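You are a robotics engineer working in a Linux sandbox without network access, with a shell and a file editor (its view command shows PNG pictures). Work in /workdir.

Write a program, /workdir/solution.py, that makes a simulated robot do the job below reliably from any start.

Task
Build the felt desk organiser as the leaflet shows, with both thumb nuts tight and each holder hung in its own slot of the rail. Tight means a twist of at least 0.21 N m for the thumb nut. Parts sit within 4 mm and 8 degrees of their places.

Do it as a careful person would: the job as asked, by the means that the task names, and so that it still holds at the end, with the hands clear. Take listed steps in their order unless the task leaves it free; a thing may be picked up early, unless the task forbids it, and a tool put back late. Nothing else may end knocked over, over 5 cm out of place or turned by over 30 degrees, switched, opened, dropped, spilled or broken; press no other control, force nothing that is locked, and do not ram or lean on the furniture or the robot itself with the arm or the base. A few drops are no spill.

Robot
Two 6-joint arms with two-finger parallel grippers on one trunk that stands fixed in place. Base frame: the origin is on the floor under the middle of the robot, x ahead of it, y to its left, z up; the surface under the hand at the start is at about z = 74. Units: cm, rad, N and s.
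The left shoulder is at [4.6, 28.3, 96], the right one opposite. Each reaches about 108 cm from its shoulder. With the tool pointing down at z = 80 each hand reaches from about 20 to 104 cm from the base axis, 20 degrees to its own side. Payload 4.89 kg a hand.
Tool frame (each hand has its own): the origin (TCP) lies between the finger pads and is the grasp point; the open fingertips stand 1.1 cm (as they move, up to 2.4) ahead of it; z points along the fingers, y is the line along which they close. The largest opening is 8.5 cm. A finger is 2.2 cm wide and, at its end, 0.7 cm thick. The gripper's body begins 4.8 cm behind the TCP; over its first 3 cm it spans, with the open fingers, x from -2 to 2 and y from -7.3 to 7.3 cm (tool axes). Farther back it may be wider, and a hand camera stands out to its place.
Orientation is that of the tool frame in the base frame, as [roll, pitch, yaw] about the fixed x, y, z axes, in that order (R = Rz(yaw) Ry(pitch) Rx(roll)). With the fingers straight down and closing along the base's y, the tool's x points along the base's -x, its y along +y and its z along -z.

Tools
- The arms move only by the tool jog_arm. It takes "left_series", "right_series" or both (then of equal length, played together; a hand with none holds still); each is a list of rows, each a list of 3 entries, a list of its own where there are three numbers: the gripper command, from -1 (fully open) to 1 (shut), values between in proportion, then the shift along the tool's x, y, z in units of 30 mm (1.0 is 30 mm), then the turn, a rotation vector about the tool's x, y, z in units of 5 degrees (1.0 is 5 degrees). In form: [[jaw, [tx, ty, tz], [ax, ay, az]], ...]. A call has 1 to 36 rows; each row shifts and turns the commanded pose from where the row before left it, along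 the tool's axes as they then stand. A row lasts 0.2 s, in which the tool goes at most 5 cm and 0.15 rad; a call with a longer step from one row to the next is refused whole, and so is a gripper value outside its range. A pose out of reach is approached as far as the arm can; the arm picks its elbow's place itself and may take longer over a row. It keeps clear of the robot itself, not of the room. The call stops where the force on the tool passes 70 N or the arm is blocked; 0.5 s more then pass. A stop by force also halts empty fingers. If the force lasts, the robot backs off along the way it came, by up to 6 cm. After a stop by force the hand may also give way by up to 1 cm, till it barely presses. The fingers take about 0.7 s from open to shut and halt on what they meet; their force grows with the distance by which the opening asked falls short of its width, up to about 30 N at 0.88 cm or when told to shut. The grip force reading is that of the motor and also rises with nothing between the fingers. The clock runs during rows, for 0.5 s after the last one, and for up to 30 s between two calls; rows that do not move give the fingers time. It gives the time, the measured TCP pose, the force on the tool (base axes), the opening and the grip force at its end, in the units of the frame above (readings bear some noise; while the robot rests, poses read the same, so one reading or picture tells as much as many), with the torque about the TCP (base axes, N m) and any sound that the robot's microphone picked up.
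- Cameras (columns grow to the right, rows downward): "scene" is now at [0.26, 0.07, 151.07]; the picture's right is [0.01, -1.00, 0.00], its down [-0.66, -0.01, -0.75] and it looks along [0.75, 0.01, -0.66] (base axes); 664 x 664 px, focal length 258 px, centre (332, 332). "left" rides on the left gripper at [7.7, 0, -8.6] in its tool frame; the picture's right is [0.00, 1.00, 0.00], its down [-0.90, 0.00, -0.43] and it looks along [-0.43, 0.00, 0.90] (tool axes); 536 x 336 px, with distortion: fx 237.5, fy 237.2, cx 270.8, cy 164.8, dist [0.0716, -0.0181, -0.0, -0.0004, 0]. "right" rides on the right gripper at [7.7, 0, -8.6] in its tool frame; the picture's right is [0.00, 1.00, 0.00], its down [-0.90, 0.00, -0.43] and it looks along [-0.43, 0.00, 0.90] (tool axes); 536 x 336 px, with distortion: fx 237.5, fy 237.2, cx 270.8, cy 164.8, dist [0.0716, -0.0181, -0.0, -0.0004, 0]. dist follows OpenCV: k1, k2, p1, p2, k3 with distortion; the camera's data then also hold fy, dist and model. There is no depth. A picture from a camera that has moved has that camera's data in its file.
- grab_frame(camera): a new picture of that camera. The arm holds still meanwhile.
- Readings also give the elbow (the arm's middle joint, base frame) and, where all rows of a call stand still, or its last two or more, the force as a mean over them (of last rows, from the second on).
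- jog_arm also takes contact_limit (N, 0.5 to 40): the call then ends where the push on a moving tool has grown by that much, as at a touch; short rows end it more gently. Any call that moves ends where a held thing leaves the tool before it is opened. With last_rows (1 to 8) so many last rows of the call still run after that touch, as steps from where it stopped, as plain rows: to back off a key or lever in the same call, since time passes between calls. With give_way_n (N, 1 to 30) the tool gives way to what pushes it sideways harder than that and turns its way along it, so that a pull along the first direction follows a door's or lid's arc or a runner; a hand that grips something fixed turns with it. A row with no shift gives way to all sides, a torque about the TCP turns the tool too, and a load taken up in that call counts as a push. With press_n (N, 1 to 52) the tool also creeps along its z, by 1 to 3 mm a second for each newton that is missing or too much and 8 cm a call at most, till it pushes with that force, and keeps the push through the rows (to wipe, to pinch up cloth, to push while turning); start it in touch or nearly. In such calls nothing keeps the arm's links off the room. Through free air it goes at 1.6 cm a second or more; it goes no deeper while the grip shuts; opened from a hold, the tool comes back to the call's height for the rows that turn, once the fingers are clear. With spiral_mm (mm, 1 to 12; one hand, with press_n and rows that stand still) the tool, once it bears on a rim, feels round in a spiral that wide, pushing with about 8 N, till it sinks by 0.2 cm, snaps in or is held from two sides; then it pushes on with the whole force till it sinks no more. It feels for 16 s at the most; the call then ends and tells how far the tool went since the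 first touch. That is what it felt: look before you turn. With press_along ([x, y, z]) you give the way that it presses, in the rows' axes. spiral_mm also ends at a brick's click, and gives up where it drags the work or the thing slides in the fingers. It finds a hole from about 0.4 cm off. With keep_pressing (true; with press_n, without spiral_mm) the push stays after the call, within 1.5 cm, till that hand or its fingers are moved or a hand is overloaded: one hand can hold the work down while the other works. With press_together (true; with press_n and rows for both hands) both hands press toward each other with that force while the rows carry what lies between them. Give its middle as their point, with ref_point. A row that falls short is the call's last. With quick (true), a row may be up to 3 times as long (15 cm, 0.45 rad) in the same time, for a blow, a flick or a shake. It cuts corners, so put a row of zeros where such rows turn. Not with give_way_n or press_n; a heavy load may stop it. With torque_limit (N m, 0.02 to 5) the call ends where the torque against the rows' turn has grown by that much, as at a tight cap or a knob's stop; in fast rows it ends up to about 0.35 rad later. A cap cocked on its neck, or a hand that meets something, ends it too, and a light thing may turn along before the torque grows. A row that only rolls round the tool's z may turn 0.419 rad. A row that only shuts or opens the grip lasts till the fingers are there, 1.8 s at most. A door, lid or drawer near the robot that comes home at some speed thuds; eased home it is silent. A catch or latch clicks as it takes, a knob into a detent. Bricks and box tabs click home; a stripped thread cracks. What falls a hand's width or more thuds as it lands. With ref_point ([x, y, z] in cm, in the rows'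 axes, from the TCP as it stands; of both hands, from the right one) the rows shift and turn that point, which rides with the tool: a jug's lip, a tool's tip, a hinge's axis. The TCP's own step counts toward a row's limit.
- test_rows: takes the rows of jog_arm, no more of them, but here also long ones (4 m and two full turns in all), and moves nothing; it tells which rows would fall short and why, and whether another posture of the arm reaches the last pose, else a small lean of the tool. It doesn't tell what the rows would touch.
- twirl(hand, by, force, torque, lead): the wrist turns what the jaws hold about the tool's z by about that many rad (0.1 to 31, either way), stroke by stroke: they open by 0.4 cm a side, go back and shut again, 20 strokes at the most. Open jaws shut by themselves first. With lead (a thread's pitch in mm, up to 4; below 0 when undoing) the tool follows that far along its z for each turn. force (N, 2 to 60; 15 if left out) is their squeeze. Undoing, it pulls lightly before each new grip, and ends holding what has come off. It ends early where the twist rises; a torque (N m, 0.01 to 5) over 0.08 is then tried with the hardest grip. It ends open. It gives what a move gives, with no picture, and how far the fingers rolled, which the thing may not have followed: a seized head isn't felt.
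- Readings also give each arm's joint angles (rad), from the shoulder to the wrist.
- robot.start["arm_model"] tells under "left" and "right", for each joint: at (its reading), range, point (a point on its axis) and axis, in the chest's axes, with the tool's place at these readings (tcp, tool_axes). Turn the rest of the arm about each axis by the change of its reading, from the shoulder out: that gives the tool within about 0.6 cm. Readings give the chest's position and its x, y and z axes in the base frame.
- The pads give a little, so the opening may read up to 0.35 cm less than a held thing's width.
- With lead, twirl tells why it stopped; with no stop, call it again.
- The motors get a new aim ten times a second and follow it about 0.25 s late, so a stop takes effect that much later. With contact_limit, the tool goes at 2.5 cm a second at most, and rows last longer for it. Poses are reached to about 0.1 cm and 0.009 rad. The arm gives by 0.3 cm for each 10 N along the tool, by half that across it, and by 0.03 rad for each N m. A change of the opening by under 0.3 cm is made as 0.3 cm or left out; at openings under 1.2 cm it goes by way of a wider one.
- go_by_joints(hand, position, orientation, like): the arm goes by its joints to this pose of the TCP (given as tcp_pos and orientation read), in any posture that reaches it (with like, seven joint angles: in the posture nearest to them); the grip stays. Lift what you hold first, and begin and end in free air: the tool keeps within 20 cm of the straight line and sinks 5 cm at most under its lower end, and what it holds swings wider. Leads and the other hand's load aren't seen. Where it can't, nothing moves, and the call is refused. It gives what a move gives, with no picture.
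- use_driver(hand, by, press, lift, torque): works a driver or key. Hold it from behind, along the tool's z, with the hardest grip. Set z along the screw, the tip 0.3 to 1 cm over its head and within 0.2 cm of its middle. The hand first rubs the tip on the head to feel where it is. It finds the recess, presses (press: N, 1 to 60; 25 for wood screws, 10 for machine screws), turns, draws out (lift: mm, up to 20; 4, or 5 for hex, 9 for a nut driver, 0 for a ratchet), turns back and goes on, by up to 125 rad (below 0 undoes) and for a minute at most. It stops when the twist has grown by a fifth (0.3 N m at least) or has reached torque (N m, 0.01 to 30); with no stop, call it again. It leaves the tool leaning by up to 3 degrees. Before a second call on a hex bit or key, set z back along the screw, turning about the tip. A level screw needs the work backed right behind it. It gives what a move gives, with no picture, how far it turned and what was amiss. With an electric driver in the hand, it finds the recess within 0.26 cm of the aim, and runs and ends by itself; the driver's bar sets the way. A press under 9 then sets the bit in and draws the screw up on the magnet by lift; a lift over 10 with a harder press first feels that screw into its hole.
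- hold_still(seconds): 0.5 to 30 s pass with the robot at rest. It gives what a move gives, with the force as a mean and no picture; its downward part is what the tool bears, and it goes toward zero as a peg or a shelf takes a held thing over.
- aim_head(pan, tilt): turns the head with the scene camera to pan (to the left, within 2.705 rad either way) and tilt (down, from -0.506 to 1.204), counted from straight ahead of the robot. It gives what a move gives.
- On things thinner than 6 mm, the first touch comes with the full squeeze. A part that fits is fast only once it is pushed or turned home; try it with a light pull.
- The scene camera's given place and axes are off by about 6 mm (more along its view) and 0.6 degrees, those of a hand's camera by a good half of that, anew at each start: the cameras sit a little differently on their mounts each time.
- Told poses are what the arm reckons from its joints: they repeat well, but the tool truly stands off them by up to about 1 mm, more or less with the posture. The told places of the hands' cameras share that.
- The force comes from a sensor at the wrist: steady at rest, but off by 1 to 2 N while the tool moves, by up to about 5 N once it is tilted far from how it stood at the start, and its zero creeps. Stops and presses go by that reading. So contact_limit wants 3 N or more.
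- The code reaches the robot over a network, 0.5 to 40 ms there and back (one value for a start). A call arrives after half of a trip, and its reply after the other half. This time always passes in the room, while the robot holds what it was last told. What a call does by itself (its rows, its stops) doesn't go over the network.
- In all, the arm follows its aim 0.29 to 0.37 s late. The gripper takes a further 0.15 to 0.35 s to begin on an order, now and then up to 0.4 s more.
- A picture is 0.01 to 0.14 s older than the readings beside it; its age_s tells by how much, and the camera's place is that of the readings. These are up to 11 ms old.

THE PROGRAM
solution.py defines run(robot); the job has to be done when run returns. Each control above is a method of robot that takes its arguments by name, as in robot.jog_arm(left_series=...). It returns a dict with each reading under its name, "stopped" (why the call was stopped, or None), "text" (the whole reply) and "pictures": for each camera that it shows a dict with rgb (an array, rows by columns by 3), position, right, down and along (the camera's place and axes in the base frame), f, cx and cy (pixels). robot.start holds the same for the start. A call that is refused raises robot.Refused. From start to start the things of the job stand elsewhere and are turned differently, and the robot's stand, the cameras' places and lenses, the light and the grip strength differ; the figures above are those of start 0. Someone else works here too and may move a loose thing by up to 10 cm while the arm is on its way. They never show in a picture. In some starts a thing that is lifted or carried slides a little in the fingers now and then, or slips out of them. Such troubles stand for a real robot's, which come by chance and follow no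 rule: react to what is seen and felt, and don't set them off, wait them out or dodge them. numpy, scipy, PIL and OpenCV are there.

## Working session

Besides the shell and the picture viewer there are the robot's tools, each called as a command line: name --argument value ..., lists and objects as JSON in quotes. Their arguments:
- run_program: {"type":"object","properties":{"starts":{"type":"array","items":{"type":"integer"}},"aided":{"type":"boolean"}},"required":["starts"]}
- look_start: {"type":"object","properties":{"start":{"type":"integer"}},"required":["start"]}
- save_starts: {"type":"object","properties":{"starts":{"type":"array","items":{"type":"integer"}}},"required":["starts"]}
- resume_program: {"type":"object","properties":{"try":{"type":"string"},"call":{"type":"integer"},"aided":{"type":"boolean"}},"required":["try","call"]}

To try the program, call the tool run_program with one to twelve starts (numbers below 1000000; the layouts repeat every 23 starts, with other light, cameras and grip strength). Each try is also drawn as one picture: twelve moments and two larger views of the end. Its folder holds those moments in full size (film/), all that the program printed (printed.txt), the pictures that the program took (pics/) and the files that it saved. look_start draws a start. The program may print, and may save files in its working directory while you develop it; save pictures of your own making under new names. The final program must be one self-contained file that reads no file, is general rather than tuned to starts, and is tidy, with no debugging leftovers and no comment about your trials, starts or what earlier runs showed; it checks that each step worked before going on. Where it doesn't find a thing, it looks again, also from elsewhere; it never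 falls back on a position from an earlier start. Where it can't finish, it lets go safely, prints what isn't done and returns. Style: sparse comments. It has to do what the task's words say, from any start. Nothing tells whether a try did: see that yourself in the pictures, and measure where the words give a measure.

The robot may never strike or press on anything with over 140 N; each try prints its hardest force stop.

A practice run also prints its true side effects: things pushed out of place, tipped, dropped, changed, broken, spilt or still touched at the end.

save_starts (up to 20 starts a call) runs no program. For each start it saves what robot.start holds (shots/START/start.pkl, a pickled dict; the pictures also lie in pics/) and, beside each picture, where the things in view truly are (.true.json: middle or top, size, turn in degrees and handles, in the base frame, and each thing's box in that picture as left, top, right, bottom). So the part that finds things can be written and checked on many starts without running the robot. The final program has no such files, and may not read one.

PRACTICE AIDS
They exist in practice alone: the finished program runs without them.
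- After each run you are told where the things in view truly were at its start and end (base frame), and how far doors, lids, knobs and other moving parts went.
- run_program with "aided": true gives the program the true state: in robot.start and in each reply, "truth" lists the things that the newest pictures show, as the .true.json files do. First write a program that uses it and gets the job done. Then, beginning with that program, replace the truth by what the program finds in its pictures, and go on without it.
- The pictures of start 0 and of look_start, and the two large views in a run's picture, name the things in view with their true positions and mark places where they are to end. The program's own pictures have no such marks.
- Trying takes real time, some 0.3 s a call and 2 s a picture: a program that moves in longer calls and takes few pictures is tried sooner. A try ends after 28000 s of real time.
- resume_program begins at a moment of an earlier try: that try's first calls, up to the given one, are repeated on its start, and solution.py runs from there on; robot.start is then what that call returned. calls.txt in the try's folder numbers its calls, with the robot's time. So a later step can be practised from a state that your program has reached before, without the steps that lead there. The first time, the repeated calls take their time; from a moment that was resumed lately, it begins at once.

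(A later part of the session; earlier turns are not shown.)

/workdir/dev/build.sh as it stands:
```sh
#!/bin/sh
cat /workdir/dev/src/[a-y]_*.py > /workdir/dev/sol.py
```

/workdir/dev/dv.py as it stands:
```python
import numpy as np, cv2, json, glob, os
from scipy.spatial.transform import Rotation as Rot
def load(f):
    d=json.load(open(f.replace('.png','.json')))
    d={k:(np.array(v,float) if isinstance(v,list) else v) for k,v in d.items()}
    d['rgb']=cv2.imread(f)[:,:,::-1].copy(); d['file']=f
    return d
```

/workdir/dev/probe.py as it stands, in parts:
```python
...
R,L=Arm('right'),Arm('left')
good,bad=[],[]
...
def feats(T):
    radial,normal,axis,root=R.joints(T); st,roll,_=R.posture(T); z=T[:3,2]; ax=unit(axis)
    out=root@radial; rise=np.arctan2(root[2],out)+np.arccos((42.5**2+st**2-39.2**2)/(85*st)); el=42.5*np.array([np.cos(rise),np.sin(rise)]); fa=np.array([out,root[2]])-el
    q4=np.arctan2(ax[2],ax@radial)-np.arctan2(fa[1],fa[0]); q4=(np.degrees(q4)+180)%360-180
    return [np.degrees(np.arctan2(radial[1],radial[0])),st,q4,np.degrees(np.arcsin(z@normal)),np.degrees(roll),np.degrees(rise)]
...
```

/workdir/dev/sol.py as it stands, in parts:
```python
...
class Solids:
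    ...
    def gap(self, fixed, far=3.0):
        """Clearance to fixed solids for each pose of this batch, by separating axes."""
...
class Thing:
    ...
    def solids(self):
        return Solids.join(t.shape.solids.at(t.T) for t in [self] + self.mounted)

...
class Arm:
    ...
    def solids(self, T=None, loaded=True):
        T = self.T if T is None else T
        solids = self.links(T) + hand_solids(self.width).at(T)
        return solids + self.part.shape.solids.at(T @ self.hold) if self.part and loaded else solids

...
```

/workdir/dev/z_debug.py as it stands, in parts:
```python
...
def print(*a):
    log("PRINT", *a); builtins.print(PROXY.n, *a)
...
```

```bash
cd /workdir; cat dev/src/g_building.py; cat dev/z_debug.py
```

```text
# Building. For each part in the leaflet's order: its place on the base, and the height at which it goes in.

SEATS = {"first post": (pose((-ROD, 0, PLATE)), ROD_TOP),
         "second post": (pose((ROD, 0, PLATE), about(Z, 180)), ROD_TOP),
         "wide panel": (pose((0, 0, RIB)), POST_TOP),
         "rail": (pose((0, 0, 8.6)), POST_TOP),
         "narrow panel": (pose((0, 0, 11.0)), POST_TOP),
         "top bar": (pose((0, 0, POST_TOP)), ROD_TOP),
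         "first nut": (pose((-ROD, 0, 17.1)), ROD_TOP),
         "second nut": (pose((ROD, 0, 17.1)), ROD_TOP)}
FEET = {name: 11.28 - SHAPES[name].corners[:, 2].max() for name in SLOTS}
SEATS.update({name: (pose((x, -1.3, FEET[name])), FEET[name] + 1.6) for name, x in SLOTS.items()})
FRAME = Solids.join([SHAPES["base"].solids] + [SHAPES[name].solids.at(SEATS[name][0]) for name in list(SEATS)[:6]])
RELEASED = np.array([0.2, 0.2, 0.3, 0.02, 0.02, 0.02])
GROOVED = ("wide panel", "rail", "narrow panel")
TIGHT = 0.32


def coaxial(tools):
    return tools[:, 2, 2] < -0.999


def fetching(arms, part, obstacles):
    grasps = part.shape.grasps
    return min((effort(arm, grasps, lowered(part.T), obstacles) + grasps.poor).min() for arm in arms)


class Builder(Handler):
    def __init__(self, robot):
        super().__init__(robot)
        self.site, self.tight = None, set()

    def small_parts(self):
        return [part for part in self.parts.values() if part.shape.radius < 7]

    def seat(self, part):
        return self.base.T @ SEATS[part.name][0]

    def rise(self, part):
        seat, entry = SEATS[part.name]
        return entry - seat[2, 3]

    def offset(self, part, points=None):
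        """How far points of the part, or else its middle, are from their seat in the base's axes; and its turn."""
        turned, seat = part.T @ part.shape.twins, self.seat(part)
        angles = apart(turned, seat)[1]
        points = part.shape.middle[None] if points is None else np.array(points, float)
        shifts = (carry(turned[angles.argmin()], points) - carry(seat, points)) @ self.base.T[:3, :3]
        return shifts.squeeze(), angles.min()

    def is_seated(self, part):
        shift, angle = self.offset(part)
        return norm(shift) < 0.38 and angle < (1.5 if part.shape.radius > 12 else 12 if part.shape is NUT else 7.5)

    def is_engaged(self, part):
        """Whether the part is already on its rod, in its grooves or in its slot."""
        if part.name in SLOTS:
            points = [(x, 0.6, 11 - FEET[part.name]) for x in (-1, 1)]
        else:
            points = [(-14, 0, 0), (14, 0, 0)] if part.shape.radius > 12 else [(0, 0, 0), (0, 0, 2)]
        shifts, angle = self.offset(part, points)
        return (norm(shifts[:, :2], axis=1).max() < 0.5 and shifts[:, 2].min() > -0.5
                and shifts[:, 2].max() < self.rise(part) - 0.2 and (angle < 15 or part.shape is POST))

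    def hover(self, part):
        """Where the part waits before it goes in, from its seat."""
        return (0, -1.3, self.rise(part) + 0.6) if part.name in SLOTS else (0, 0, self.rise(part) + 1.3)

    def plan(self, part, site=None, keep_out=None):
        base, seat = self.base.T if site is None else site, SEATS[part.name][0]
        twins, first = part.shape.twins[::2 if part.shape is NUT else 1], self.hover(part)
        if self.is_engaged(part):
            twins, first = twins[[apart(base @ seat @ twins, part.T)[1].argmin()]], self.offset(part)[0]
        shifts = np.vstack([first, np.outer(np.linspace(first[2], 0, 2 + int(first[2] / 3)), Z)])
        ways = [base @ pose(shifts) @ seat @ twin for twin in twins]
        return Plan(self, part, ways, coaxial if part.shape is NUT else None, keep_out)

    def choose_site(self):
        """Where the base is best slid to, so that the hands reach all over it."""
        base, small = self.base, self.small_parts()
        x, y, yaw = np.mgrid[-28:5, -12:13:2, -24:25:8].reshape(3, -1)
        sites = nudged(base.T, np.c_[x, y, np.zeros((len(x), 3)), np.radians(yaw)], base.centre())
        cost = 0.1 * np.hypot(x, y) + 0.04 * abs(yaw) + 2 * (abs(x) + abs(y) + abs(yaw) > 0)
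        fetcher = min(self.arms, key=lambda arm: norm(arm.shoulder - self.parts["wide panel"].centre()))
        probes = [(self.arms, pose([(x, 0, 21)], DOWN), 2, 900) for x in (-ROD, ROD)]
        probes += [(self.arms, pose([(x, -3.5, 18)], about(X, 15) @ DOWN), 2, 100) for x in SLOTS.values()]
        probes += [([fetcher], pose([(-3, 0, 25), (3, 0, 25)], DOWN), 6, 25)]
        for arms, tools, weight, fine in probes:
            stretch = np.min([arm.posture(sites @ tool)[0] for arm in arms for tool in tools], 0)
            cost += weight * ramp(stretch, REACH - 4, REACH - 1) + fine * ramp(stretch, REACH - 1.2, REACH + 9)
        cost += 30 * ramp(self.room(carry(sites, base.shape.corners)).min(1), 3, 0)
        sites, cost = sites[np.argsort(cost)[:900]], np.sort(cost)[:900]
        swept = base.shape.solids[:1].at(between(base.T, sites[:, None], np.linspace(0, 1, 7)))
        fixed = self.others(base, *small)
        cost += 100 * (swept.gap(fixed).min(1) < min(base.solids().gap(fixed) - 0.05, 1.2))
        cost += 6 * ramp(FRAME.at(sites).gap(fixed, 6.0), 6, 0) ** 2
        in_way = np.array([(swept.gap(p.solids()).min(1) < 1.0) & (apart(sites, base.T)[0] > 0.1) for p in small])
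        cost += 3.5 * in_way.sum(0) + sum(ramp(FRAME.at(sites).gap(p.solids(), 4.0), 4, 1) * ~flags
                                          for p, flags in zip(small, in_way))
        return sites[cost.argmin()]

    def prepare(self):
        """Clears the way for the base and slides it within reach; tells whether it is there."""
        if self.site is None:
            self.site = self.choose_site()
        base, site = self.base, self.site
        swept = base.shape.solids[:1].at(straight(base.T, site, 3)).flat()
        far = apart(base.T, site)[0] > 0.9 or apart(base.T, site)[1] > 4
        later = solids_of(self.fixtures) + FRAME.at(site)
        for part in sorted(self.small_parts(), key=lambda p: not self.holder(p)):
            if (self.holder(part) or far and part.solids().gap(swept) < 0.9
                    or fetching(self.arms, part, later) > fetching(self.arms, part, self.others(part)) + 6):
                self.advance(self.plan(part, site, swept + FRAME.at(site)))
                return False
        if far:
            self.drag(site)
        return not far

    def drag(self, site):
        """Slides the base over the table by its two rods."""
        base, holds = self.base, {}
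        path = straight(base.T, site, 0.5)
        heading, pitch, roll, height = np.array(list(product(range(-60, 61, 15), (25, 35, 45, 55), (0, 180),
                                                             (6, 8, 10, 12, 14)))).T
        R = about(Z, heading) @ about(Y, -pitch) @ DOWN @ about(Z, roll)
        for arm in self.arms:
            rod = ROD * arm.side * np.sign(base.T[1, 0]) * X
            tools = pose(place(path, rod)[:, None] + height[:, None] * Z - R[:, :, 2], R)
            ends = tools[[0, -1]] @ pose(-BACK * Z)
            checked = np.concatenate([tools[::4], tools[-1:], ends])
            gap = (arm.links(checked) + hand_solids(4.0).at(checked)).gap(self.others(base) + TOP).min(0)
            gap = np.minimum(gap, hand_solids(4.0).at(tools[0]).gap(base.solids()))
            cost = strain(arm, checked).max(0) + 0.15 * height + 4 * ramp(gap, 1.5, 0.3) + 0.01 * abs(heading)
            cost[(gap < 0.3) | (heading * arm.side > 15)] = NEVER
            if cost.min() == NEVER:
                raise NoWay("no way to take the base by its rods")
            holds[arm] = rod, height[cost.argmin()], R[cost.argmin()]

        def tool(arm, T):
            rod, height, R = holds[arm]
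            return pose(place(T, rod) + height * Z - R[:, 2], R)

        for arm in self.arms:
            self.jaws(arm, 4.0)
            self.travel(arm, tool(arm, base.T) @ pose(-BACK * Z))
        self.check_base()
        for arm in self.arms:
            if self.glide(arm, tool(arm, base.T), 0.6, contact_limit=6):
                raise Trouble("a hand met something on its way to a rod")
        for arm in self.arms:
            self.jaws(arm, 0)
        stopped = "a rod was missed"
        if all(0.3 < arm.width < 0.9 for arm in self.arms):
            path = straight(base.T, site, 0.5)
            stopped = self.jog({arm: tool(arm, path) for arm in self.arms}, contact_limit=25)
            base.move(path[sum(apart(tool(arm, path), arm.T)[0] for arm in self.arms).argmin()])
        for arm in self.arms:
            self.jaws(arm, 4.0)
            self.back_off(arm)
        self.check_base()
        if stopped:
            raise Trouble(f"sliding the base: {stopped}")

    def check_base(self):
        self.base.shots = [self.shoot(arm) for arm in self.arms]
        if not self.refit(self.base, self.base.shots, doubt=SETTLED):
            raise Lost(self.base, "is not where it was")

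    def watch(self, arm, part, count, keep_out=NOTHING):
        """Shots of where the part meets the frame, by the free hand from around it and by the part's own hand."""
        observer, reach = self.other(arm), 6 if part.shape.radius > 12 else 0
        corners = carry(part.T, part.shape.corners)
        entry = self.base.T[2, 3] + (11 if part.name in SLOTS else SEATS[part.name][1])
        spot = place(part.T, part.shape.middle)
        if reach:
            spot = min(carry(part.T, part.shape.middle + np.outer((-14, 14), X)), key=lambda p: norm(p - observer.shoulder))
        spot[2] = np.clip(entry, corners[:, 2].min(), corners[:, 2].max())
        edge_sets = [edges[norm(edges[:, :3] - spot, axis=1) < radius]
                     for edges, radius in ((part.edges(), 6), (self.base.edges(), 8))]
        return self.look_around(observer, edge_sets, count, (19, 26, 34), keep_out) + [self.shoot(arm)]

    def glance(self):
        return [self.shoot(arm) for arm in self.arms if not arm.is_home()]

    def lower(self, arm, goal, pace, limit):
        """Lowers the held part, yielding to chamfers that push it aside; tells whether it got there."""
        rest = arm.load
        for _ in range(5):
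            height = arm.T[2, 3]
            if not self.glide(arm, goal, pace, contact_limit=limit):
                return True
            push = (self.feel(arm) - rest)[:3]
            if norm(push[:2]) < 0.5 * push[2] and arm.T[2, 3] > height - 0.3:
                break
            aside = 0.07 * ramp(norm(push[:2]), 0.5, 3) * unit(push * (1, 1, 0))
            goal = pose(aside) @ goal
            self.glide(arm, pose(aside + 0.04 * Z) @ arm.T)
        return False

    def enter(self, arm, part, tool):
        """Gets the held part started on its rod or in its slot; into the grooves it goes one end first."""
        rise = self.rise(part)
        shifts = [pose(RNG.normal(size=3) * (0.05, 0.05, 0) * min(self.misses, 2) + (rise + 0.4) * Z)]
        if part.name in GROOVED:
            corner = np.array([14.4, 0, POST_TOP + 0.4])
            shifts[0] = nudged(shifts[0], np.array([-0.35, 0, 0, 0, 0.04, 0]), corner)
        self.settle(arm, tool(shifts[0]), 0.07, place(inv(tool(pose())) @ self.seat(part), (0, 0, 0)))
        rest = self.feel(arm)
        if not self.lower(arm, tool(pose(-1.1 * Z) @ shifts[0]), 0.12, 4):
            return False
        if part.name in GROOVED:
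            self.glide(arm, tool(pose((0.45, 0, -1.1)) @ shifts[0]), 0.12, contact_limit=5)
            if not self.lower(arm, tool(pose((0.1, 0, rise - 0.7))), 0.06, 5):
                return False
        return part.shape.radius < 12 or abs((self.feel(arm) - rest)[3:] @ self.base.T[:3, 1]) < 0.17

    def insert(self, arm, part, seat):
        """Brings the held part to its seat, given in the base's frame, and lets go of it once it is seen there."""
        hover, observer = pose(self.hover(part)), self.other(arm)

        def tool(shift):
            return self.base.T @ shift @ seat @ inv(arm.hold)

        def give_up(why):
            self.misses += 1
            self.glide(arm, pose((tool(hover)[2, 3] - arm.T[2, 3]) * Z) @ arm.T, 0.5, contact_limit=20)
            raise Trouble(f"the {part.name} {why}")

        if not self.is_engaged(part):
            if abs(self.offset(part)[0][:2]).max() > 2:
                self.lift(arm)
            for _ in range(3):
                self.travel(arm, tool(hover))
                if not self.refit(part, self.watch(arm, part, 2), True):
                    self.misses += 1
                    if self.misses % 3 == 0:
                        self.put_aside(arm)
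                    raise Trouble(f"the {part.name} cannot be made out in the hand")
                if norm(carry(tool(hover) @ arm.hold - part.T, part.shape.corners), axis=1).max() < 0.8:
                    break
            if observer.solids().gap(arm.solids(straight(arm.T, tool(pose()), 3)).flat()) < 2:
                self.withdraw(observer)
            self.glide(arm, tool(hover), 0.6)
            if not (self.enter(arm, part, tool) or part.shape is NUT and self.is_engaged(part)):
                give_up("did not go in")
        if part.shape is NUT:
            self.tighten(arm, part)
        else:
            aside = self.offset(part)[0] * (part.name not in GROOVED, 1, 0) * 0.5
            if self.offset(part)[0][2] > 1:
                self.lower(arm, tool(pose(aside + 0.5 * Z)), 0.5, 9)
            self.glide(arm, pose((tool(pose())[2, 3] - arm.T[2, 3] - 0.3) * Z) @ arm.T, 0.15, contact_limit=7)
        shots = self.watch(arm, part, 1, arm.solids(arm.T @ pose(-BACK * Z), False))
        if arm.part and not (self.refit(part, shots, True) and self.is_engaged(part)):
            give_up("did not go down")
        self.let_go(arm)
        if not self.refit(part, self.glance(), True, RELEASED):
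            raise Lost(part, "is not to be seen in its place")

    def tighten(self, arm, part):
        arm.part, stops = None, 0
        for _ in range(7):
            reply = self.read(self.robot.twirl(hand=arm.name, by=31, force=25, torque=TIGHT, lead=1.0), True)
            stops += "torque" in (reply["stopped"] or "")
            if stops > 1:
                self.tight.add(part)
                break
        arm.asked, part.T = arm.width, self.seat(part)

    def mount(self, part):
        """Does the next step for a part; tells whether it is in place."""
        if not self.holder(part) and self.is_seated(part) and (part.shape is not NUT or part in self.tight):
            if part.name not in SLOTS:
                part.T = self.seat(part)
            self.base.mounted.append(part)
            self.misses, self.left.shunned, self.right.shunned = 0, [], []
            return True
        plan = self.plan(part)
        arm = self.advance(plan)
        if arm:
            self.insert(arm, part, inv(self.base.T) @ plan.ways[plan.step[3]][-1])
        return False

    def assign(self, first, second):
        """Gives two like parts the seats that are the easier to get them to."""
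        costs = []
        for _ in range(2):
            costs.append(sum(min(self.plan(part).cost, 50) for part in (first, second)))
            first.T, second.T, first.shots, second.shots = second.T, first.T, second.shots, first.shots
        if costs[1] < costs[0]:
            first.T, second.T, first.shots, second.shots = second.T, first.T, second.shots, first.shots

    def persist(self, step, rounds):
        """Repeats a step until it tells that it is done, and picks up after whatever goes wrong."""
        troubles = 0
        for _ in range(rounds):
            try:
                for part in self.parts.values():
                    if part.lost:
                        self.locate(part)
                if step():
                    return
            except (Trouble, self.robot.Refused) as trouble:
                print(trouble)
                troubles += 1
                if troubles > 8:
                    break
        raise Trouble("too many attempts")

    def build(self):
        self.survey()
        if not self.base.mounted:
            self.persist(self.prepare, 30)
        for name in SEATS:
            if self.parts[name] in self.base.mounted:
                continue
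            if name.startswith("first"):
                self.assign(self.parts[name], self.parts[name.replace("first", "second")])
            self.persist(partial(self.mount, self.parts[name]), 16)
        for arm in self.arms:
            self.withdraw(arm)


def run(robot):
    builder = Builder(robot)
    try:
        builder.build()
    except Trouble as trouble:
        print(trouble)


# ---- development only ----
import re, pickle, traceback, time, builtins
RESUME = None
LOG = open("log.txt", "w") if __name__ != "sol" else None
TN={'organiser base':('base',(0,-1.85,9.05)),'wide felt panel':('wide panel',(0,0,3.6)),'narrow felt panel':('narrow panel',(0,0,2.5)),'slotted rail':('rail',(0,-.38,1.2)),'top bar':('top bar',(0,0,.5)),
 'pen cup':('pen cup',(0,-1.7,3.75)),'clip dish':('clip dish',(0,-1.6,1.6)),'marker pocket':('marker pocket',(0,-1.02,2.75)),'cable hook':('cable hook',(0,-1.3,2.5)),'grooved post':('post',(.4,0,7.65)),'thumb nut':('nut',(0,0,.8))}
def r_(v, n=2): return np.round(np.asarray(v, float), n).tolist()
class Proxy:
    def __init__(s, robot): s.r, s.n, s.start, s.Refused, s.truth, s.clock = robot, 0, robot.start, robot.Refused, None, 0
    def __getattr__(s, name):
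        def call(**k):
            o = getattr(s.r, name)(**k)
            if name == "test_rows":
                s.n += 1
                if "fall short" in o["text"]: LOG.write(f"  {s.n} TEST " + re.sub(r"(\d+, )+", "..", o["text"])[:200] + "\n")
                return o
            s.text = o["text"]; s.n += 1; s.clock = o.get("clock", s.clock)
            if name == "grab_frame": s.truth = o.get("truth"); return o
            who = [f.name for f in traceback.extract_stack()[:-1] if f.name not in ("jog", "call", "persist", "build", "run", "w", "advance", "mount", "<module>", "glide")][-2:]
            hs = [h for h in ("left", "right") if h + "_series" in k or k.get("hand") == h or name == "hold_still" and o[h + "_opening"] < 8]
            LOG.write(f"  {s.n} t{s.clock:.0f} {'/'.join(who)} " + " ".join(f"{h[0]} p{r_(o[h+'_tcp_pos'])} F{r_(o[h+'_ft_force'],1)} M{r_(o[h+'_moment'])} w{o[h+'_opening']}" for h in hs)
                      + (f" STOP {o['stopped']}" if o["stopped"] else "") + (f" HEARD {o['heard']}" if o.get("heard") else "") + "\n"); LOG.flush()
            if name == "twirl": LOG.write("TWIRL " + " | ".join(l for l in o["text"].split("\n") if not l.startswith(("left_", "right_", "chest", "head"))) + "\n")
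            return o
        return call
def log(*a):
    LOG.write(f"# {PROXY.n} " + " ".join(map(str, a)) + "\n"); LOG.flush()
def print(*a):
    log("PRINT", *a); builtins.print(PROXY.n, *a)
def vs_truth(part):
    out = ""
    key = part.name.split()[-1] if part.shape in (POST, NUT) else part.name
    c = [(t, place(part.T, TN[t["name"]][1]) - t["centre"]) for t in PROXY.truth or [] if TN.get(t["name"], [0])[0] == key]
    if c:
        t, e = min(c, key=lambda x: norm(x[1]))
        out = f" err{r_(e)} yaw{np.degrees(np.arctan2(part.T[1,0],part.T[0,0])):.1f}/{t['yaw']} tilt{np.degrees(np.arccos(min(1,part.T[2,2]))):.1f}/{t['tilt']}"
    return out
def overlay(shots, things, others, centre, name, size):
    ims = []
    for shot in shots[-6:]:
        half = int(np.clip(size * 237 / norm(shot.eye - centre), 40, 170)); sc = 200 / half
        o = shot.project(np.array([centre], float))[0][0].round() - half
        im = cv2.warpAffine((255 * (shot.image / 255) ** .7).astype("uint8"), np.array([[sc, 0, -o[0] * sc], [0, sc, -o[1] * sc]], float), (400, 400), flags=cv2.INTER_CUBIC)
        for t in things:
            for f in sightings(t, [shot], others + solids_of([x for x in things if x is not t]), 1.5):
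                for q, off, g in zip((f.uv - o) * sc, f.offset, f.strength):
                    cv2.circle(im, (int(q[0] * 16), int(q[1] * 16)), 16, (0, 255, 0) if g > 6 and abs(off) < .8 else (255, 0, 255), -1, cv2.LINE_AA, 4)
        ims.append(im[::-1, ::-1] if shot.R[2, 1] > 0 else im)
    if ims: cv2.imwrite(f"ov_{PROXY.n:04d}_{name.replace(' ', '_')}.jpg", np.hstack(ims)[:, :, ::-1])
def state(s):
    return dict(n=PROXY.n, parts={n: (p.T, p.lost) for n, p in s.parts.items()}, mounted=[p.name for p in s.base.mounted], table=s.table, bare=None if s.bare is None else s.bare.astype("f2"), site=s.site, tight=[p.name for p in s.tight],
                fixtures=[(t.name, t.T, [tuple(np.c_[t.shape.corners.min(0), t.shape.corners.max(0)].ravel())]) for t in s.fixtures],
                arms=[(a.camera.error, a.camera.wood, a.asked, a.part and a.part.name, a.hold, a.span, a.T, a.width) for a in s.arms])
def record(s, kind, part, shots, **more):
    for h in shots:
        if not hasattr(h, "png"): h.png = cv2.imencode(".png", h.image.astype("uint8"))[1]
    pickle.dump(dict(state(s), part=part.name, truth=PROXY.truth, shots=[(h.told, h.png, h.focal, h.centre, h.lens, h.camera is s.right.camera, h.wood, h.arms.T, h.arms.size) for h in shots], **more), open(f"{kind}_{PROXY.n:04d}.pkl", "wb"))
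SEEN, _track = [], track
def track(*a):
    r = _track(*a); SEEN.append(r[0]); return r
class Debug(Builder):
    def refit(s, part, shots, with_base=False, doubt=None):
        T0, B0 = part.T, s.base.T
        record(s, "refit", part, shots, with_base=with_base, doubt=doubt)
        SEEN.clear()
        v = super().refit(part, shots, with_base, doubt)
        extra = f" base moved {r_(s.base.T[:3,3]-B0[:3,3])} {apart(B0,s.base.T)[1]:.2f}deg{vs_truth(s.base)} off {r_(s.offset(part)[0])} {s.offset(part)[1]:.1f}" if with_base else ""
        log(f"refit {part.name} n{len(shots)} seen {r_(SEEN)} moved {r_(part.centre()-place(T0,part.shape.middle))} {apart(T0,part.T)[1]:.1f}deg{vs_truth(part)}{extra}")
        overlay(shots, [part] + [s.base] * with_base, s.others(part, *[s.base] * with_base), part.centre(), part.name, part.shape.radius + 3)
        return v
    def jog(s, paths, **k):
        r = super().jog(paths, **k)
        if r == "it fell short":
            for a, p in paths.items(): log("SHORT", a.name, r_(p[-1][:3, 3]), r_(a.T[:3, 3]), r_(a.posture(p[-1])[:2]), "")
        return r
    def confirm(s, part, leaning=False):
        T0 = part.T
        ok = super().confirm(part, leaning)
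        record(s, "confirm", part, part.shots[:8], leaning=leaning, T0=T0)
        log(f"confirm {part.name} {ok} leaning {leaning} at {r_(part.centre(),1)} merit {merit(part, part.shots[:2], s.others(part)):.2f}{vs_truth(part)}")
        overlay(part.shots[:2], [part], s.others(part), part.centre(), "c_" + part.name, part.shape.radius + 3)
        return ok
    def advance(s, plan):
        if plan.step:
            arm, g, act, _ = plan.step; T = plan.part.T @ plan.grasps.T[g]
            log(f"plan {plan.part.name} {arm.name} {act} cost {plan.cost:.1f} tool z{r_(T[:3,2])} x{r_(T[:3,0])} at {r_(plan.grasps.T[g][:3,3],1)}")
        return super().advance(plan)
    def survey(s):
        if RESUME:
            st = pickle.load(open(RESUME, "rb")); PROXY.n = 0
            for n, (T, lost) in st["parts"].items(): s.parts[n].T, s.parts[n].lost = T, lost
            s.base.mounted = [s.parts[n] for n in st["mounted"]]; s.tight = {s.parts[n] for n in st.get("tight", ["first nut", "second nut"])}
            s.fixtures = [Thing(n, {"leaflet": LEAFLET, "peg holder": PEG_HOLDER, "slotted holder": SLOTTED_HOLDER}.get(n) or fixture_shape(b), T) for n, T, b in st["fixtures"]]
            s.table, s.bare, s.site = st["table"], st["bare"], st["site"]
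            for a, (e, w, asked, part, hold, span, *_) in zip(s.arms, st["arms"]):
                a.camera.error, a.camera.wood, a.asked, a.part, a.hold, a.span = e, w, asked, s.parts.get(part), hold, span
            return
        super().survey()
        log("survey", [(t.name, r_(t.centre(), 0)) for t in s.fixtures], [r_(a.camera.error, 3) for a in s.arms])
        for p in s.parts.values(): log(f"  {p.name} {r_(p.centre(),1)} merit {merit(p, p.shots, s.others(p)):.2f}{vs_truth(p)}")
    def persist(s, step, rounds):
        def w():
            pickle.dump(state(s), open(f"st_{PROXY.n:04d}.pkl", "wb"))
            return step()
        return super().persist(w, rounds)
_Builder, _run = Builder, run
def run(robot):
    global PROXY, Builder
    PROXY, Builder = Proxy(robot), Debug
    t0, c0 = time.time(), time.process_time()
    try: _run(PROXY)
    except Exception: log(traceback.format_exc()); builtins.print(traceback.format_exc()[-900:])
    builtins.print(f"calls {PROXY.n} clock {PROXY.clock:.0f} wall {time.time()-t0:.0f} cpu {time.process_time()-c0:.0f}")
```

```bash
cd /workdir; cat dev/probe.py dev/x_probe.py; cat dev/tsurvey.py; cat tools/lg.sh; ls runs; ls shots
```

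```text
from data import *
import re, collections
D=pickle.load(open('/workdir/runs/020_start0/probe.pkl','rb'))
R,L=Arm('right'),Arm('left')
good,bad=[],[]
for LT,path,text in D:
    m=re.search(r'\(row (\d+): ([^;]*);',text)
    if not m: good+=[(LT,T) for T in path[1::2]]; continue
    r=int(m[1]); first=int(re.search(r'row (\d+)',text)[1])
    good+=[(LT,T) for T in path[1:first:2]]; bad.append((LT,path[first],m[2],first==r))
def feats(T):
    radial,normal,axis,root=R.joints(T); st,roll,_=R.posture(T); z=T[:3,2]; ax=unit(axis)
    out=root@radial; rise=np.arctan2(root[2],out)+np.arccos((42.5**2+st**2-39.2**2)/(85*st)); el=42.5*np.array([np.cos(rise),np.sin(rise)]); fa=np.array([out,root[2]])-el
    q4=np.arctan2(ax[2],ax@radial)-np.arctan2(fa[1],fa[0]); q4=(np.degrees(q4)+180)%360-180
    return [np.degrees(np.arctan2(radial[1],radial[0])),st,q4,np.degrees(np.arcsin(z@normal)),np.degrees(roll),np.degrees(rise)]
if __name__=='__main__':
    print(len(good),collections.Counter((b[2],b[3]) for b in bad))
    for LT,T,why,_ in bad:
        if 'body' in why: print(np.round(feats(T)).astype(int).tolist(),T[:3,3].round().astype(int).tolist(),end=' | ')


def run(robot):
    import pickle
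    b = Builder(robot); b.fixtures = [Thing("unseen", UNSEEN, pose())]
    for a in b.arms: b.withdraw(a)
    out = []
    rng = np.random.default_rng(3)
    for L, n in ((None, 420), (pose((72, 0, 100), DOWN), 90), (pose((72, 5, 100), about(Z, -80) @ about(Y, -25) @ DOWN), 90), (pose((70, -8, 102), about(Z, 90) @ DOWN), 90)):
        if L is not None: b.travel(b.left, L)
        arm = b.right; k = 0
        while k < n:
            p = rng.uniform((50, -60, 76), (100, 35, 115)) if L is None else L[:3, 3] + rng.uniform((-22, -30, -15), (15, 15, 10))
            G = pose(p, about(Z, rng.uniform(0, 360)) @ about(Y, rng.uniform(0, 100)) @ about(Z, rng.uniform(0, 360)) @ DOWN)
            if not arm.posture(G)[2]: continue
            for lw in 0, 1:
                path = arm.swing(arm.aim, G, lw, np.zeros(3))
                if arm.can_follow(path): break
            else: continue
            path = path[np.linspace(0, len(path) - 1, min(len(path), 37)).astype(int)]
            out.append((b.left.T, path, robot.test_rows(right_series=arm.rows(path))["text"])); k += 1
    pickle.dump(out, open("probe.pkl", "wb"))
from data import *
CAMT=pose((7.69,0,-8.62),np.array([[0,1,0],[-.9028,0,-.4301],[-.4301,0,.9028]]).T)
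def mkshots(d,n=None):
    cams={'left':Camera(),'right':Camera()}; out=[]
    for name,p in pics(d)[:n]:
        u,_,vt=np.linalg.svd(np.array([p[k] for k in('right','down','along')]).T); T=pose(p['position'],u@vt)@inv(CAMT)
        s=Shot(p,cams[name],hand_solids(8.5)[:-1].at(T)); s.file=p['file']; out.append(s)
    return out,cams
def draw(shot,things,sc=2,cen=None,half=None):
    im=(255*(shot.image/255)**.75).astype('uint8'); o=np.zeros(2)
    if cen is not None:
        o=shot.project(np.array([cen],float))[0][0].round()-half
        im=cv2.warpAffine(im,np.array([[sc,0,-o[0]*sc],[0,sc,-o[1]*sc]],float),(int(2*half*sc),int(2*half*sc)),flags=cv2.INTER_CUBIC)
    else: im=cv2.warpAffine(im,np.array([[sc,0,0],[0,sc,0]],float),(int(536*sc),int(336*sc)),flags=cv2.INTER_CUBIC)
    for t in things:
        if t.T is None: continue
        f=shot.match(t.edges(),t.solids(),solids_of([x for x in things if x is not t]),1.5)
        if f is None: continue
        for q,off,g in zip((shot.project(f[0])[0]-o)*sc,f[2],f[3]):
            cv2.circle(im,(int(q[0]*16),int(q[1]*16)),14,(0,255,0) if g>6 and abs(off)<.8 else (255,0,255),-1,cv2.LINE_AA,4)
    return im[::-1,::-1].copy()
def err(n,T,tr):
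    c=[m for m in tr if m in SHAPES and SHAPES[m] is SHAPES[n]]; best=None
    for m in c:
        sh=SHAPES[n]; off,turn=apart(T@sh.twins,tr[m],sh.middle); i=turn.argmin()
        if best is None or off[i]<best[0]: best=(off[i],turn[i],place(T,sh.middle)-place(tr[m],sh.middle))
    return best
def survey(shots,cams,tr,k):
    t0=time.time(); sp=Space(shots); fixed=[Thing('leaflet',LEAFLET,lf) for lf in sp.leaflets()]
    ms={}; P={}
    def cal():
        th=list(P.values()); adjust(th,[doubt_of(x) for x in th],shots,solids_of(fixed),(5,4,3,2,2),calibrate=True,shake=True)
    first=['base','wide panel','narrow panel',*SLOTS]
    for n in first:
        ms[n],T=search(SHAPES[n],sp,fixed+list(P.values())); P[n]=Thing(n,SHAPES[n],T)
    cal()
    for n in first:
        ms[n],P[n].T=polish(SHAPES[n],[P[n].T],shots,solids_of(fixed+[x for x in P.values() if x is not P[n]]))
    cal(); sp=Space(shots,sp.table)
    for n in SHAPES:
        if n not in P: ms[n],T=search(SHAPES[n],sp,fixed+list(P.values())); P[n]=Thing(n,SHAPES[n],T)
    cal(); out=''; E=[]
    for th in P.values():
        e=err(th.name,th.T,tr); E.append(e[2]); out+=f'{th.name.split()[-1]} {ms[th.name]:.2f}'+(f' !!!{e[2].round(2)},{e[1]:.0f}' if e[0]>.3 or e[1]>(9 if th.shape is NUT else 3) else "")+'; '
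    print('start',k,[(*f.T[:2,3].round().tolist(),round(np.degrees(np.arctan2(f.T[1,0],f.T[0,0])))) for f in fixed],'mean err',np.median(E,0).round(2),round(time.time()-t0),'s\n  ',out)
    return fixed+list(P.values())
if __name__=='__main__':
  for k in map(int,sys.argv[1:]):
    shots,cams=mkshots(f'/workdir/runs/007_start{k}',8)
    things=survey(shots,cams,truth(k),k)
    grid([draw(s,things,1.4) for s in shots[:6]],2,'/workdir/view/a.png')
#!/bin/sh
# lg.sh run from to [grep]
awk -v a=$2 -v b=$3 '{n=($1=="#")?$2:$1; if (n+0>=a && n+0<=b || $1=="TWIRL" && p) {print; p=1} else p=0}' /workdir/runs/$1/log.txt | sed 's/<module>\///; s/stopped in row/row/; s/(left hand)//; s/(right hand)//; s/: the force on the tool changed by as much as was asked.*/ limit/; s/, /,/g; s/close_ups\///' | grep -E "${4:-.}" | grep -v "look_from\|withdraw" | cut -c1-230
003_start0
004_start0
005_start0
006_start0
006_start1
006_start13
006_start14
006_start16
006_start18
006_start2
006_start20
006_start22
006_start4
006_start6
006_start8
007_start1
007_start10
007_start11
007_start12
007_start17
007_start18
007_start21
007_start3
007_start5
007_start7
008_start0
009_start0
010_start0
011_start0
012_start0
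013_start0
014_start0
015_start1
015_start4
015_start5
016_start0
017_start0
018_start4
019_start4
020_start0
0
1
10
11
12
13
14
15
16
17
18
19
2
20
21
22
3
4
5
6
7
8
9
```

```bash
cd /workdir/dev; export OMP_NUM_THREADS=1 OPENBLAS_NUM_THREADS=1; cat data.py | head -40; sh build.sh; cat > probe2.py <<'E'
from probe import *
def gaps(LT,T):
    L.T=LT; L.width=R.width=8.5
    a=R.solids(T); b=L.solids(LT)
    G=np.array([[a[i:i+1].gap(b[j:j+1],30) for j in range(len(b.T))] for i in range(len(a.T))])
    i,j=np.unravel_index(G.argmin(),G.shape); return G.min(),i,j
bs=sorted((round(float(g[0]),1),int(g[1]),int(g[2])) for g in (gaps(LT,T) for LT,T,why,ok in bad if 'other' in why))
print(bs)
gs=sorted((round(float(g[0]),1),int(g[1]),int(g[2])) for g in (gaps(LT,T) for LT,T in good[::3] if LT[1,3]<30))
print(len(gs),gs[:80])
print(collections.Counter((b[2],b[3]) for b in bad))
E
python probe2.py
```

```text
import json,glob,sys,os,pickle,time
sys.path.insert(0,'/workdir/dev')
from dv import load
import sol
from sol import *
TN={'organiser base':('base',(0,-1.85,9.05)),'wide felt panel':('wide panel',(0,0,3.6)),'narrow felt panel':('narrow panel',(0,0,2.5)),'slotted rail':('rail',(0,-.38,1.2)),'top bar':('top bar',(0,0,.5)),
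 'pen cup':('pen cup',(0,-1.7,3.75)),'clip dish':('clip dish',(0,-1.6,1.6)),'marker pocket':('marker pocket',(0,-1.02,2.75)),'cable hook':('cable hook',(0,-1.3,2.5)),'grooved post':('post',(.4,0,7.65)),'thumb nut':('nut',(0,0,.8)),
 'peg holder':('peg holder',(0,0,2.05)),'slotted holder':('slotted holder',(0,0,1.1))}
def truth_things(things):
    out={}
    for t in things:
        if t['name'] not in TN: continue
        n,c=TN[t['name']]
        if n in('post','nut'): n=('second ' if 'first '+n in out else 'first ')+n
        R=about(Z,t['yaw']+(90 if n=='slotted holder' else 0)); T=pose(np.array(t['centre'])-R@c,R); T[2,3]=t['foot_top_z'][0]; out[n]=T
    return out
def truth(k):
    out={}
    for cam in('scene','left','right'):
        for n,T in truth_things(json.load(open(f'/workdir/shots/{k%23}/pics/000_{cam}.true.json'))['things']).items(): out.setdefault(n,T)
    return out
def pics(d,skip0=True):
    return [(f[:-4].split('_')[-1],load(f)) for f in sorted(glob.glob(d+'/pics/*.png')) if 'scene' not in f and not(skip0 and '/000_' in f)]
def grid(ims,cols,out):
    ims=list(ims)
    while len(ims)%cols: ims.append(ims[0]*0)
    cv2.imwrite(out,np.vstack([np.hstack(ims[i:i+cols]) for i in range(0,len(ims),cols)])[:,:,::-1])
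[(-5.7, 0, 0), (-5.6, 0, 16), (-5.5, 0, 16), (-5.2, 0, 13), (-4.9, 0, 15), (-4.7, 13, 14), (-4.7, 13, 16), (-4.4, 14, 16), (-4.3, 0, 16), (-4.3, 14, 13), (-3.9, 13, 14), (-3.9, 16, 0), (-3.8, 13, 0), (-3.7, 0, 12), (-3.7, 0, 13), (-3.7, 0, 16), (-3.5, 0, 16), (-3.5, 1, 13), (-3.5, 13, 16), (-3.2, 0, 13), (-3.2, 15, 0), (-3.1, 15, 16), (-3.0, 13, 13), (-2.9, 0, 4), (-2.9, 13, 13), (-2.8, 0, 2), (-2.8, 1, 16), (-2.7, 0, 12), (-2.7, 0, 16), (-2.4, 0, 6), (-2.4, 0, 16), (-2.4, 0, 16), (-2.4, 1, 16), (-2.4, 5, 14), (-2.3, 0, 13), (-2.3, 6, 14), (-2.3, 12, 16), (-2.3, 16, 13), (-2.2, 2, 13), (-2.2, 15, 13), (-2.2, 15, 16), (-2.2, 15, 16), (-2.1, 0, 16), (-2.0, 0, 16), (-2.0, 1, 1), (-2.0, 13, 0), (-1.9, 0, 2), (-1.9, 0, 2), (-1.9, 0, 13), (-1.9, 0, 16), (-1.9, 13, 16), (-1.8, 0, 0), (-1.8, 0, 16), (-1.7, 0, 0), (-1.7, 0, 0), (-1.7, 0, 16), (-1.6, 0, 0), (-1.6, 0, 15), (-1.6, 1, 16), (-1.6, 2, 10), (-1.5, 0, 13), (-1.5, 0, 16), (-1.3, 0, 13), (-1.3, 0, 15), (-1.2, 0, 1), (-1.1, 0, 1), (-1.1, 0, 13), (-1.1, 0, 13), (-1.0, 0, 0), (-1.0, 0, 16), (-0.9, 0, 0), (-0.9, 0, 0), (-0.9, 0, 1), (-0.9, 13, 1), (-0.8, 0, 11), (-0.6, 0, 1), (-0.5, 0, 1), (-0.5, 0, 2), (-0.4, 0, 1), (-0.4, 0, 1), (-0.4, 15, 16), (-0.2, 0, 0), (-0.2, 0, 1), (-0.2, 0, 1), (5.2, 0, 3)]
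1495 [(-5.2, 13, 0), (-5.1, 13, 14), (-5.1, 14, 14), (-5.0, 13, 16), (-4.3, 14, 13), (-3.9, 13, 13), (-3.9, 16, 13), (-3.6, 13, 16), (-3.6, 16, 13), (-3.6, 16, 16), (-3.0, 0, 13), (-3.0, 15, 13), (-2.8, 7, 13), (-2.7, 6, 13), (-2.7, 13, 11), (-2.7, 15, 13), (-2.5, 0, 16), (-2.4, 13, 13), (-2.3, 13, 16), (-2.2, 11, 13), (-2.2, 13, 13), (-2.0, 13, 9), (-1.9, 1, 16), (-1.8, 7, 10), (-1.8, 9, 6), (-1.8, 13, 8), (-1.8, 13, 16), (-1.7, 13, 6), (-1.6, 0, 8), (-1.6, 13, 16), (-1.6, 15, 16), (-1.3, 0, 4), (-1.3, 15, 13), (-1.2, 0, 13), (-1.0, 0, 16), (-1.0, 8, 13), (-1.0, 10, 9), (-0.8, 13, 1), (-0.8, 13, 13), (-0.8, 16, 0), (-0.7, 0, 15), (-0.7, 0, 16), (-0.7, 4, 16), (-0.6, 0, 1), (-0.6, 6, 15), (-0.6, 13, 16), (-0.6, 15, 16), (-0.6, 16, 16), (-0.5, 11, 6), (-0.5, 13, 16), (-0.5, 16, 10), (-0.4, 0, 2), (-0.4, 13, 15), (-0.4, 13, 16), (-0.2, 0, 13), (-0.2, 0, 16), (-0.2, 13, 13), (0.0, 5, 14), (0.0, 13, 16), (0.0, 15, 16), (0.2, 13, 13), (0.3, 1, 16), (0.3, 16, 10), (0.3, 16, 13), (0.4, 0, 15), (0.4, 0, 16), (0.4, 1, 0), (0.4, 2, 13), (0.5, 0, 13), (0.5, 5, 13), (0.6, 7, 13), (0.6, 7, 13), (0.6, 13, 6), (0.6, 13, 13), (0.6, 13, 13), (0.7, 5, 4), (0.7, 13, 13), (0.7, 16, 13), (0.8, 0, 16), (0.8, 0, 16)]
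Counter({('the arm would meet the other arm', True): 85, ("the arm would meet the robot's body", True): 14, ('joint 4 at its end (1 is at the shoulder)', True): 3})
```

```bash
cd /workdir; grep TEST runs/019_start4/log.txt | sed 's/.*(row [0-9]*: //; s/;.*//' | sort | uniq -c; grep TEST runs/019_start4/log.txt | awk '{print $1}' | tr '\n' ' ' | fold -w 200; echo; grep TEST runs/019_start4/log.txt | awk 'NR%25==1'; cd dev; python probe.py; cat > probe3.py <<'E'
from probe import *
F=np.array([feats(T) for LT,T in good[::2]])
import numpy as np
print(np.histogram(F[:,3],np.arange(-90,91,10)))
for lo in (-90,-70,-60,-50):
    m=(F[:,3]>lo)&(F[:,3]<lo+10+10*(lo==-90)); print(lo,np.histogram(F[m,2],np.arange(-180,181,30))[0])
E
python probe3.py
```

```text
    115 the arm would meet the other arm
    122 the arm would meet the robot's body
50 51 52 53 54 55 56 57 58 59 60 61 62 63 64 65 66 67 68 69 70 71 72 73 74 128 129 130 131 132 133 134 135 136 137 138 139 140 141 142 143 144 145 146 147 148 149 150 151 152 153 154 155 156 157 158 1
59 160 161 162 163 164 165 166 167 171 172 173 174 175 176 177 178 179 180 181 182 183 184 185 186 187 188 189 190 191 192 193 194 195 196 197 198 199 200 201 202 203 204 205 206 207 208 209 210 211 2
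12 213 214 215 225 226 227 228 229 230 231 232 233 234 235 236 237 238 239 240 241 242 243 244 245 246 247 248 249 250 251 252 253 254 255 256 257 258 259 260 261 262 263 264 265 266 267 268 269 270 2
71 272 273 274 275 276 277 278 279 280 281 282 283 284 285 286 287 288 289 290 291 292 293 294 295 296 297 298 299 300 301 302 303 304 305 306 307 308 309 310 311 312 313 314 315 316 317 318 319 320 3
21 322 323 324 325 326 327 328 329 330 331 332 333 334 335 336 337 338 339 340 341 342 343 344 345 346 347 348 349 350 351 
  50 TEST left hand would fall short: row ..29 (row 17: the arm would meet the other arm; short by 2.0 cm and 0.122 rad; no clear posture reaches the last pose from here; it does with the tool turned by [-0...0
  128 TEST right hand would fall short: row ..34 (row 26: the arm would meet the robot's body; short by 0.4 cm and 0.017 rad; another posture of the arm reaches the last pose)
  153 TEST right hand would fall short: row ..36 (row 30: the arm would meet the robot's body; short by 1.8 cm and 0.052 rad; another posture of the arm reaches the last pose)
  181 TEST right hand would fall short: row ..28 (row 27: the arm would meet the robot's body; short by 1.9 cm and 0.052 rad; no clear posture reaches the last pose from here; it does with the tool turned by [-0
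  206 TEST right hand would fall short: row ..21 (row 20: the arm would meet the robot's body; short by 1.6 cm and 0.052 rad; no clear posture reaches the last pose from here; it does with the tool turned by [-0
  240 TEST right hand would fall short: row ..36 (row 19: the arm would meet the other arm; short by 0.5 cm and 0.122 rad; no clear posture reaches the last pose from here; it does with the tool turned by [0...-
  265 TEST right hand would fall short: row ..6 (row 5: the arm would meet the robot's body; short by 1.1 cm and 0.07 rad; no clear posture reaches the last pose from here; it does with the tool turned by [0...0
  290 TEST right hand would fall short: row ..15 (row 8: the arm would meet the robot's body; short by 2.0 cm and 0.105 rad; no clear posture reaches the last pose from here; it does with the tool turned by [0..
  315 TEST right hand would fall short: row ..36 (row 22: the arm would meet the other arm; short by 0.3 cm and 0.052 rad; another posture of the arm reaches the last pose)
  340 TEST right hand would fall short: row ..36 (row 32: the arm would meet the robot's body; short by 0.8 cm and 0.087 rad; another posture of the arm reaches the last pose)
11881 Counter({('the arm would meet the other arm', True): 85, ("the arm would meet the robot's body", True): 14, ('joint 4 at its end (1 is at the shoulder)', True): 3})
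[9, 69, 36, -58, 46, 44] [86, -36, 102] | [-46, 22, 152, 47, -17, 36] [54, -48, 78] | [21, 36, 82, -66, -87, 89] [52, -34, 114] | [59, 64, 49, -56, -121, 45] [51, 21, 95] | [-2, 46, 50, -57, 44, 63] [61, -51, 91] | [47, 64, -2, -58, 37, 37] [55, 0, 80] | [36, 41, 154, -60, 28, 47] [54, -17, 97] | [1, 43, 73, -65, -87, 70] [61, -49, 102] | [22, 67, -68, -55, -98, 48] [56, -29, 103] | [41, 48, 69, -62, -90, 60] [57, -9, 96] | [20, 58, 4, -58, 68, 70] [63, -28, 108] | [30, 60, 61, -57, -107, 56] [73, -11, 106] | [21, 39, 53, -58, 65, 80] [53, -32, 100] | [15, 41, 47, -65, 92, 77] [56, -38, 101] | (array([   0,    0,   10,   45,   93,  184,  314,  573, 1600, 1770,  537,
        376,  217,  130,   66,   26,    0,    0]), array([-90, -80, -70, -60, -50, -40, -30, -20, -10,   0,  10,  20,  30,
        40,  50,  60,  70,  80,  90]))
-90 [0 0 0 0 0 0 0 0 0 0 0 0]
-70 [0 0 0 0 0 1 0 5 2 1 1 0]
-60 [ 0  0  0  0  1  5  8 14  6  8  3  0]
-50 [ 0  0  0  2  5 10 27 21 15 10  3  0]
```

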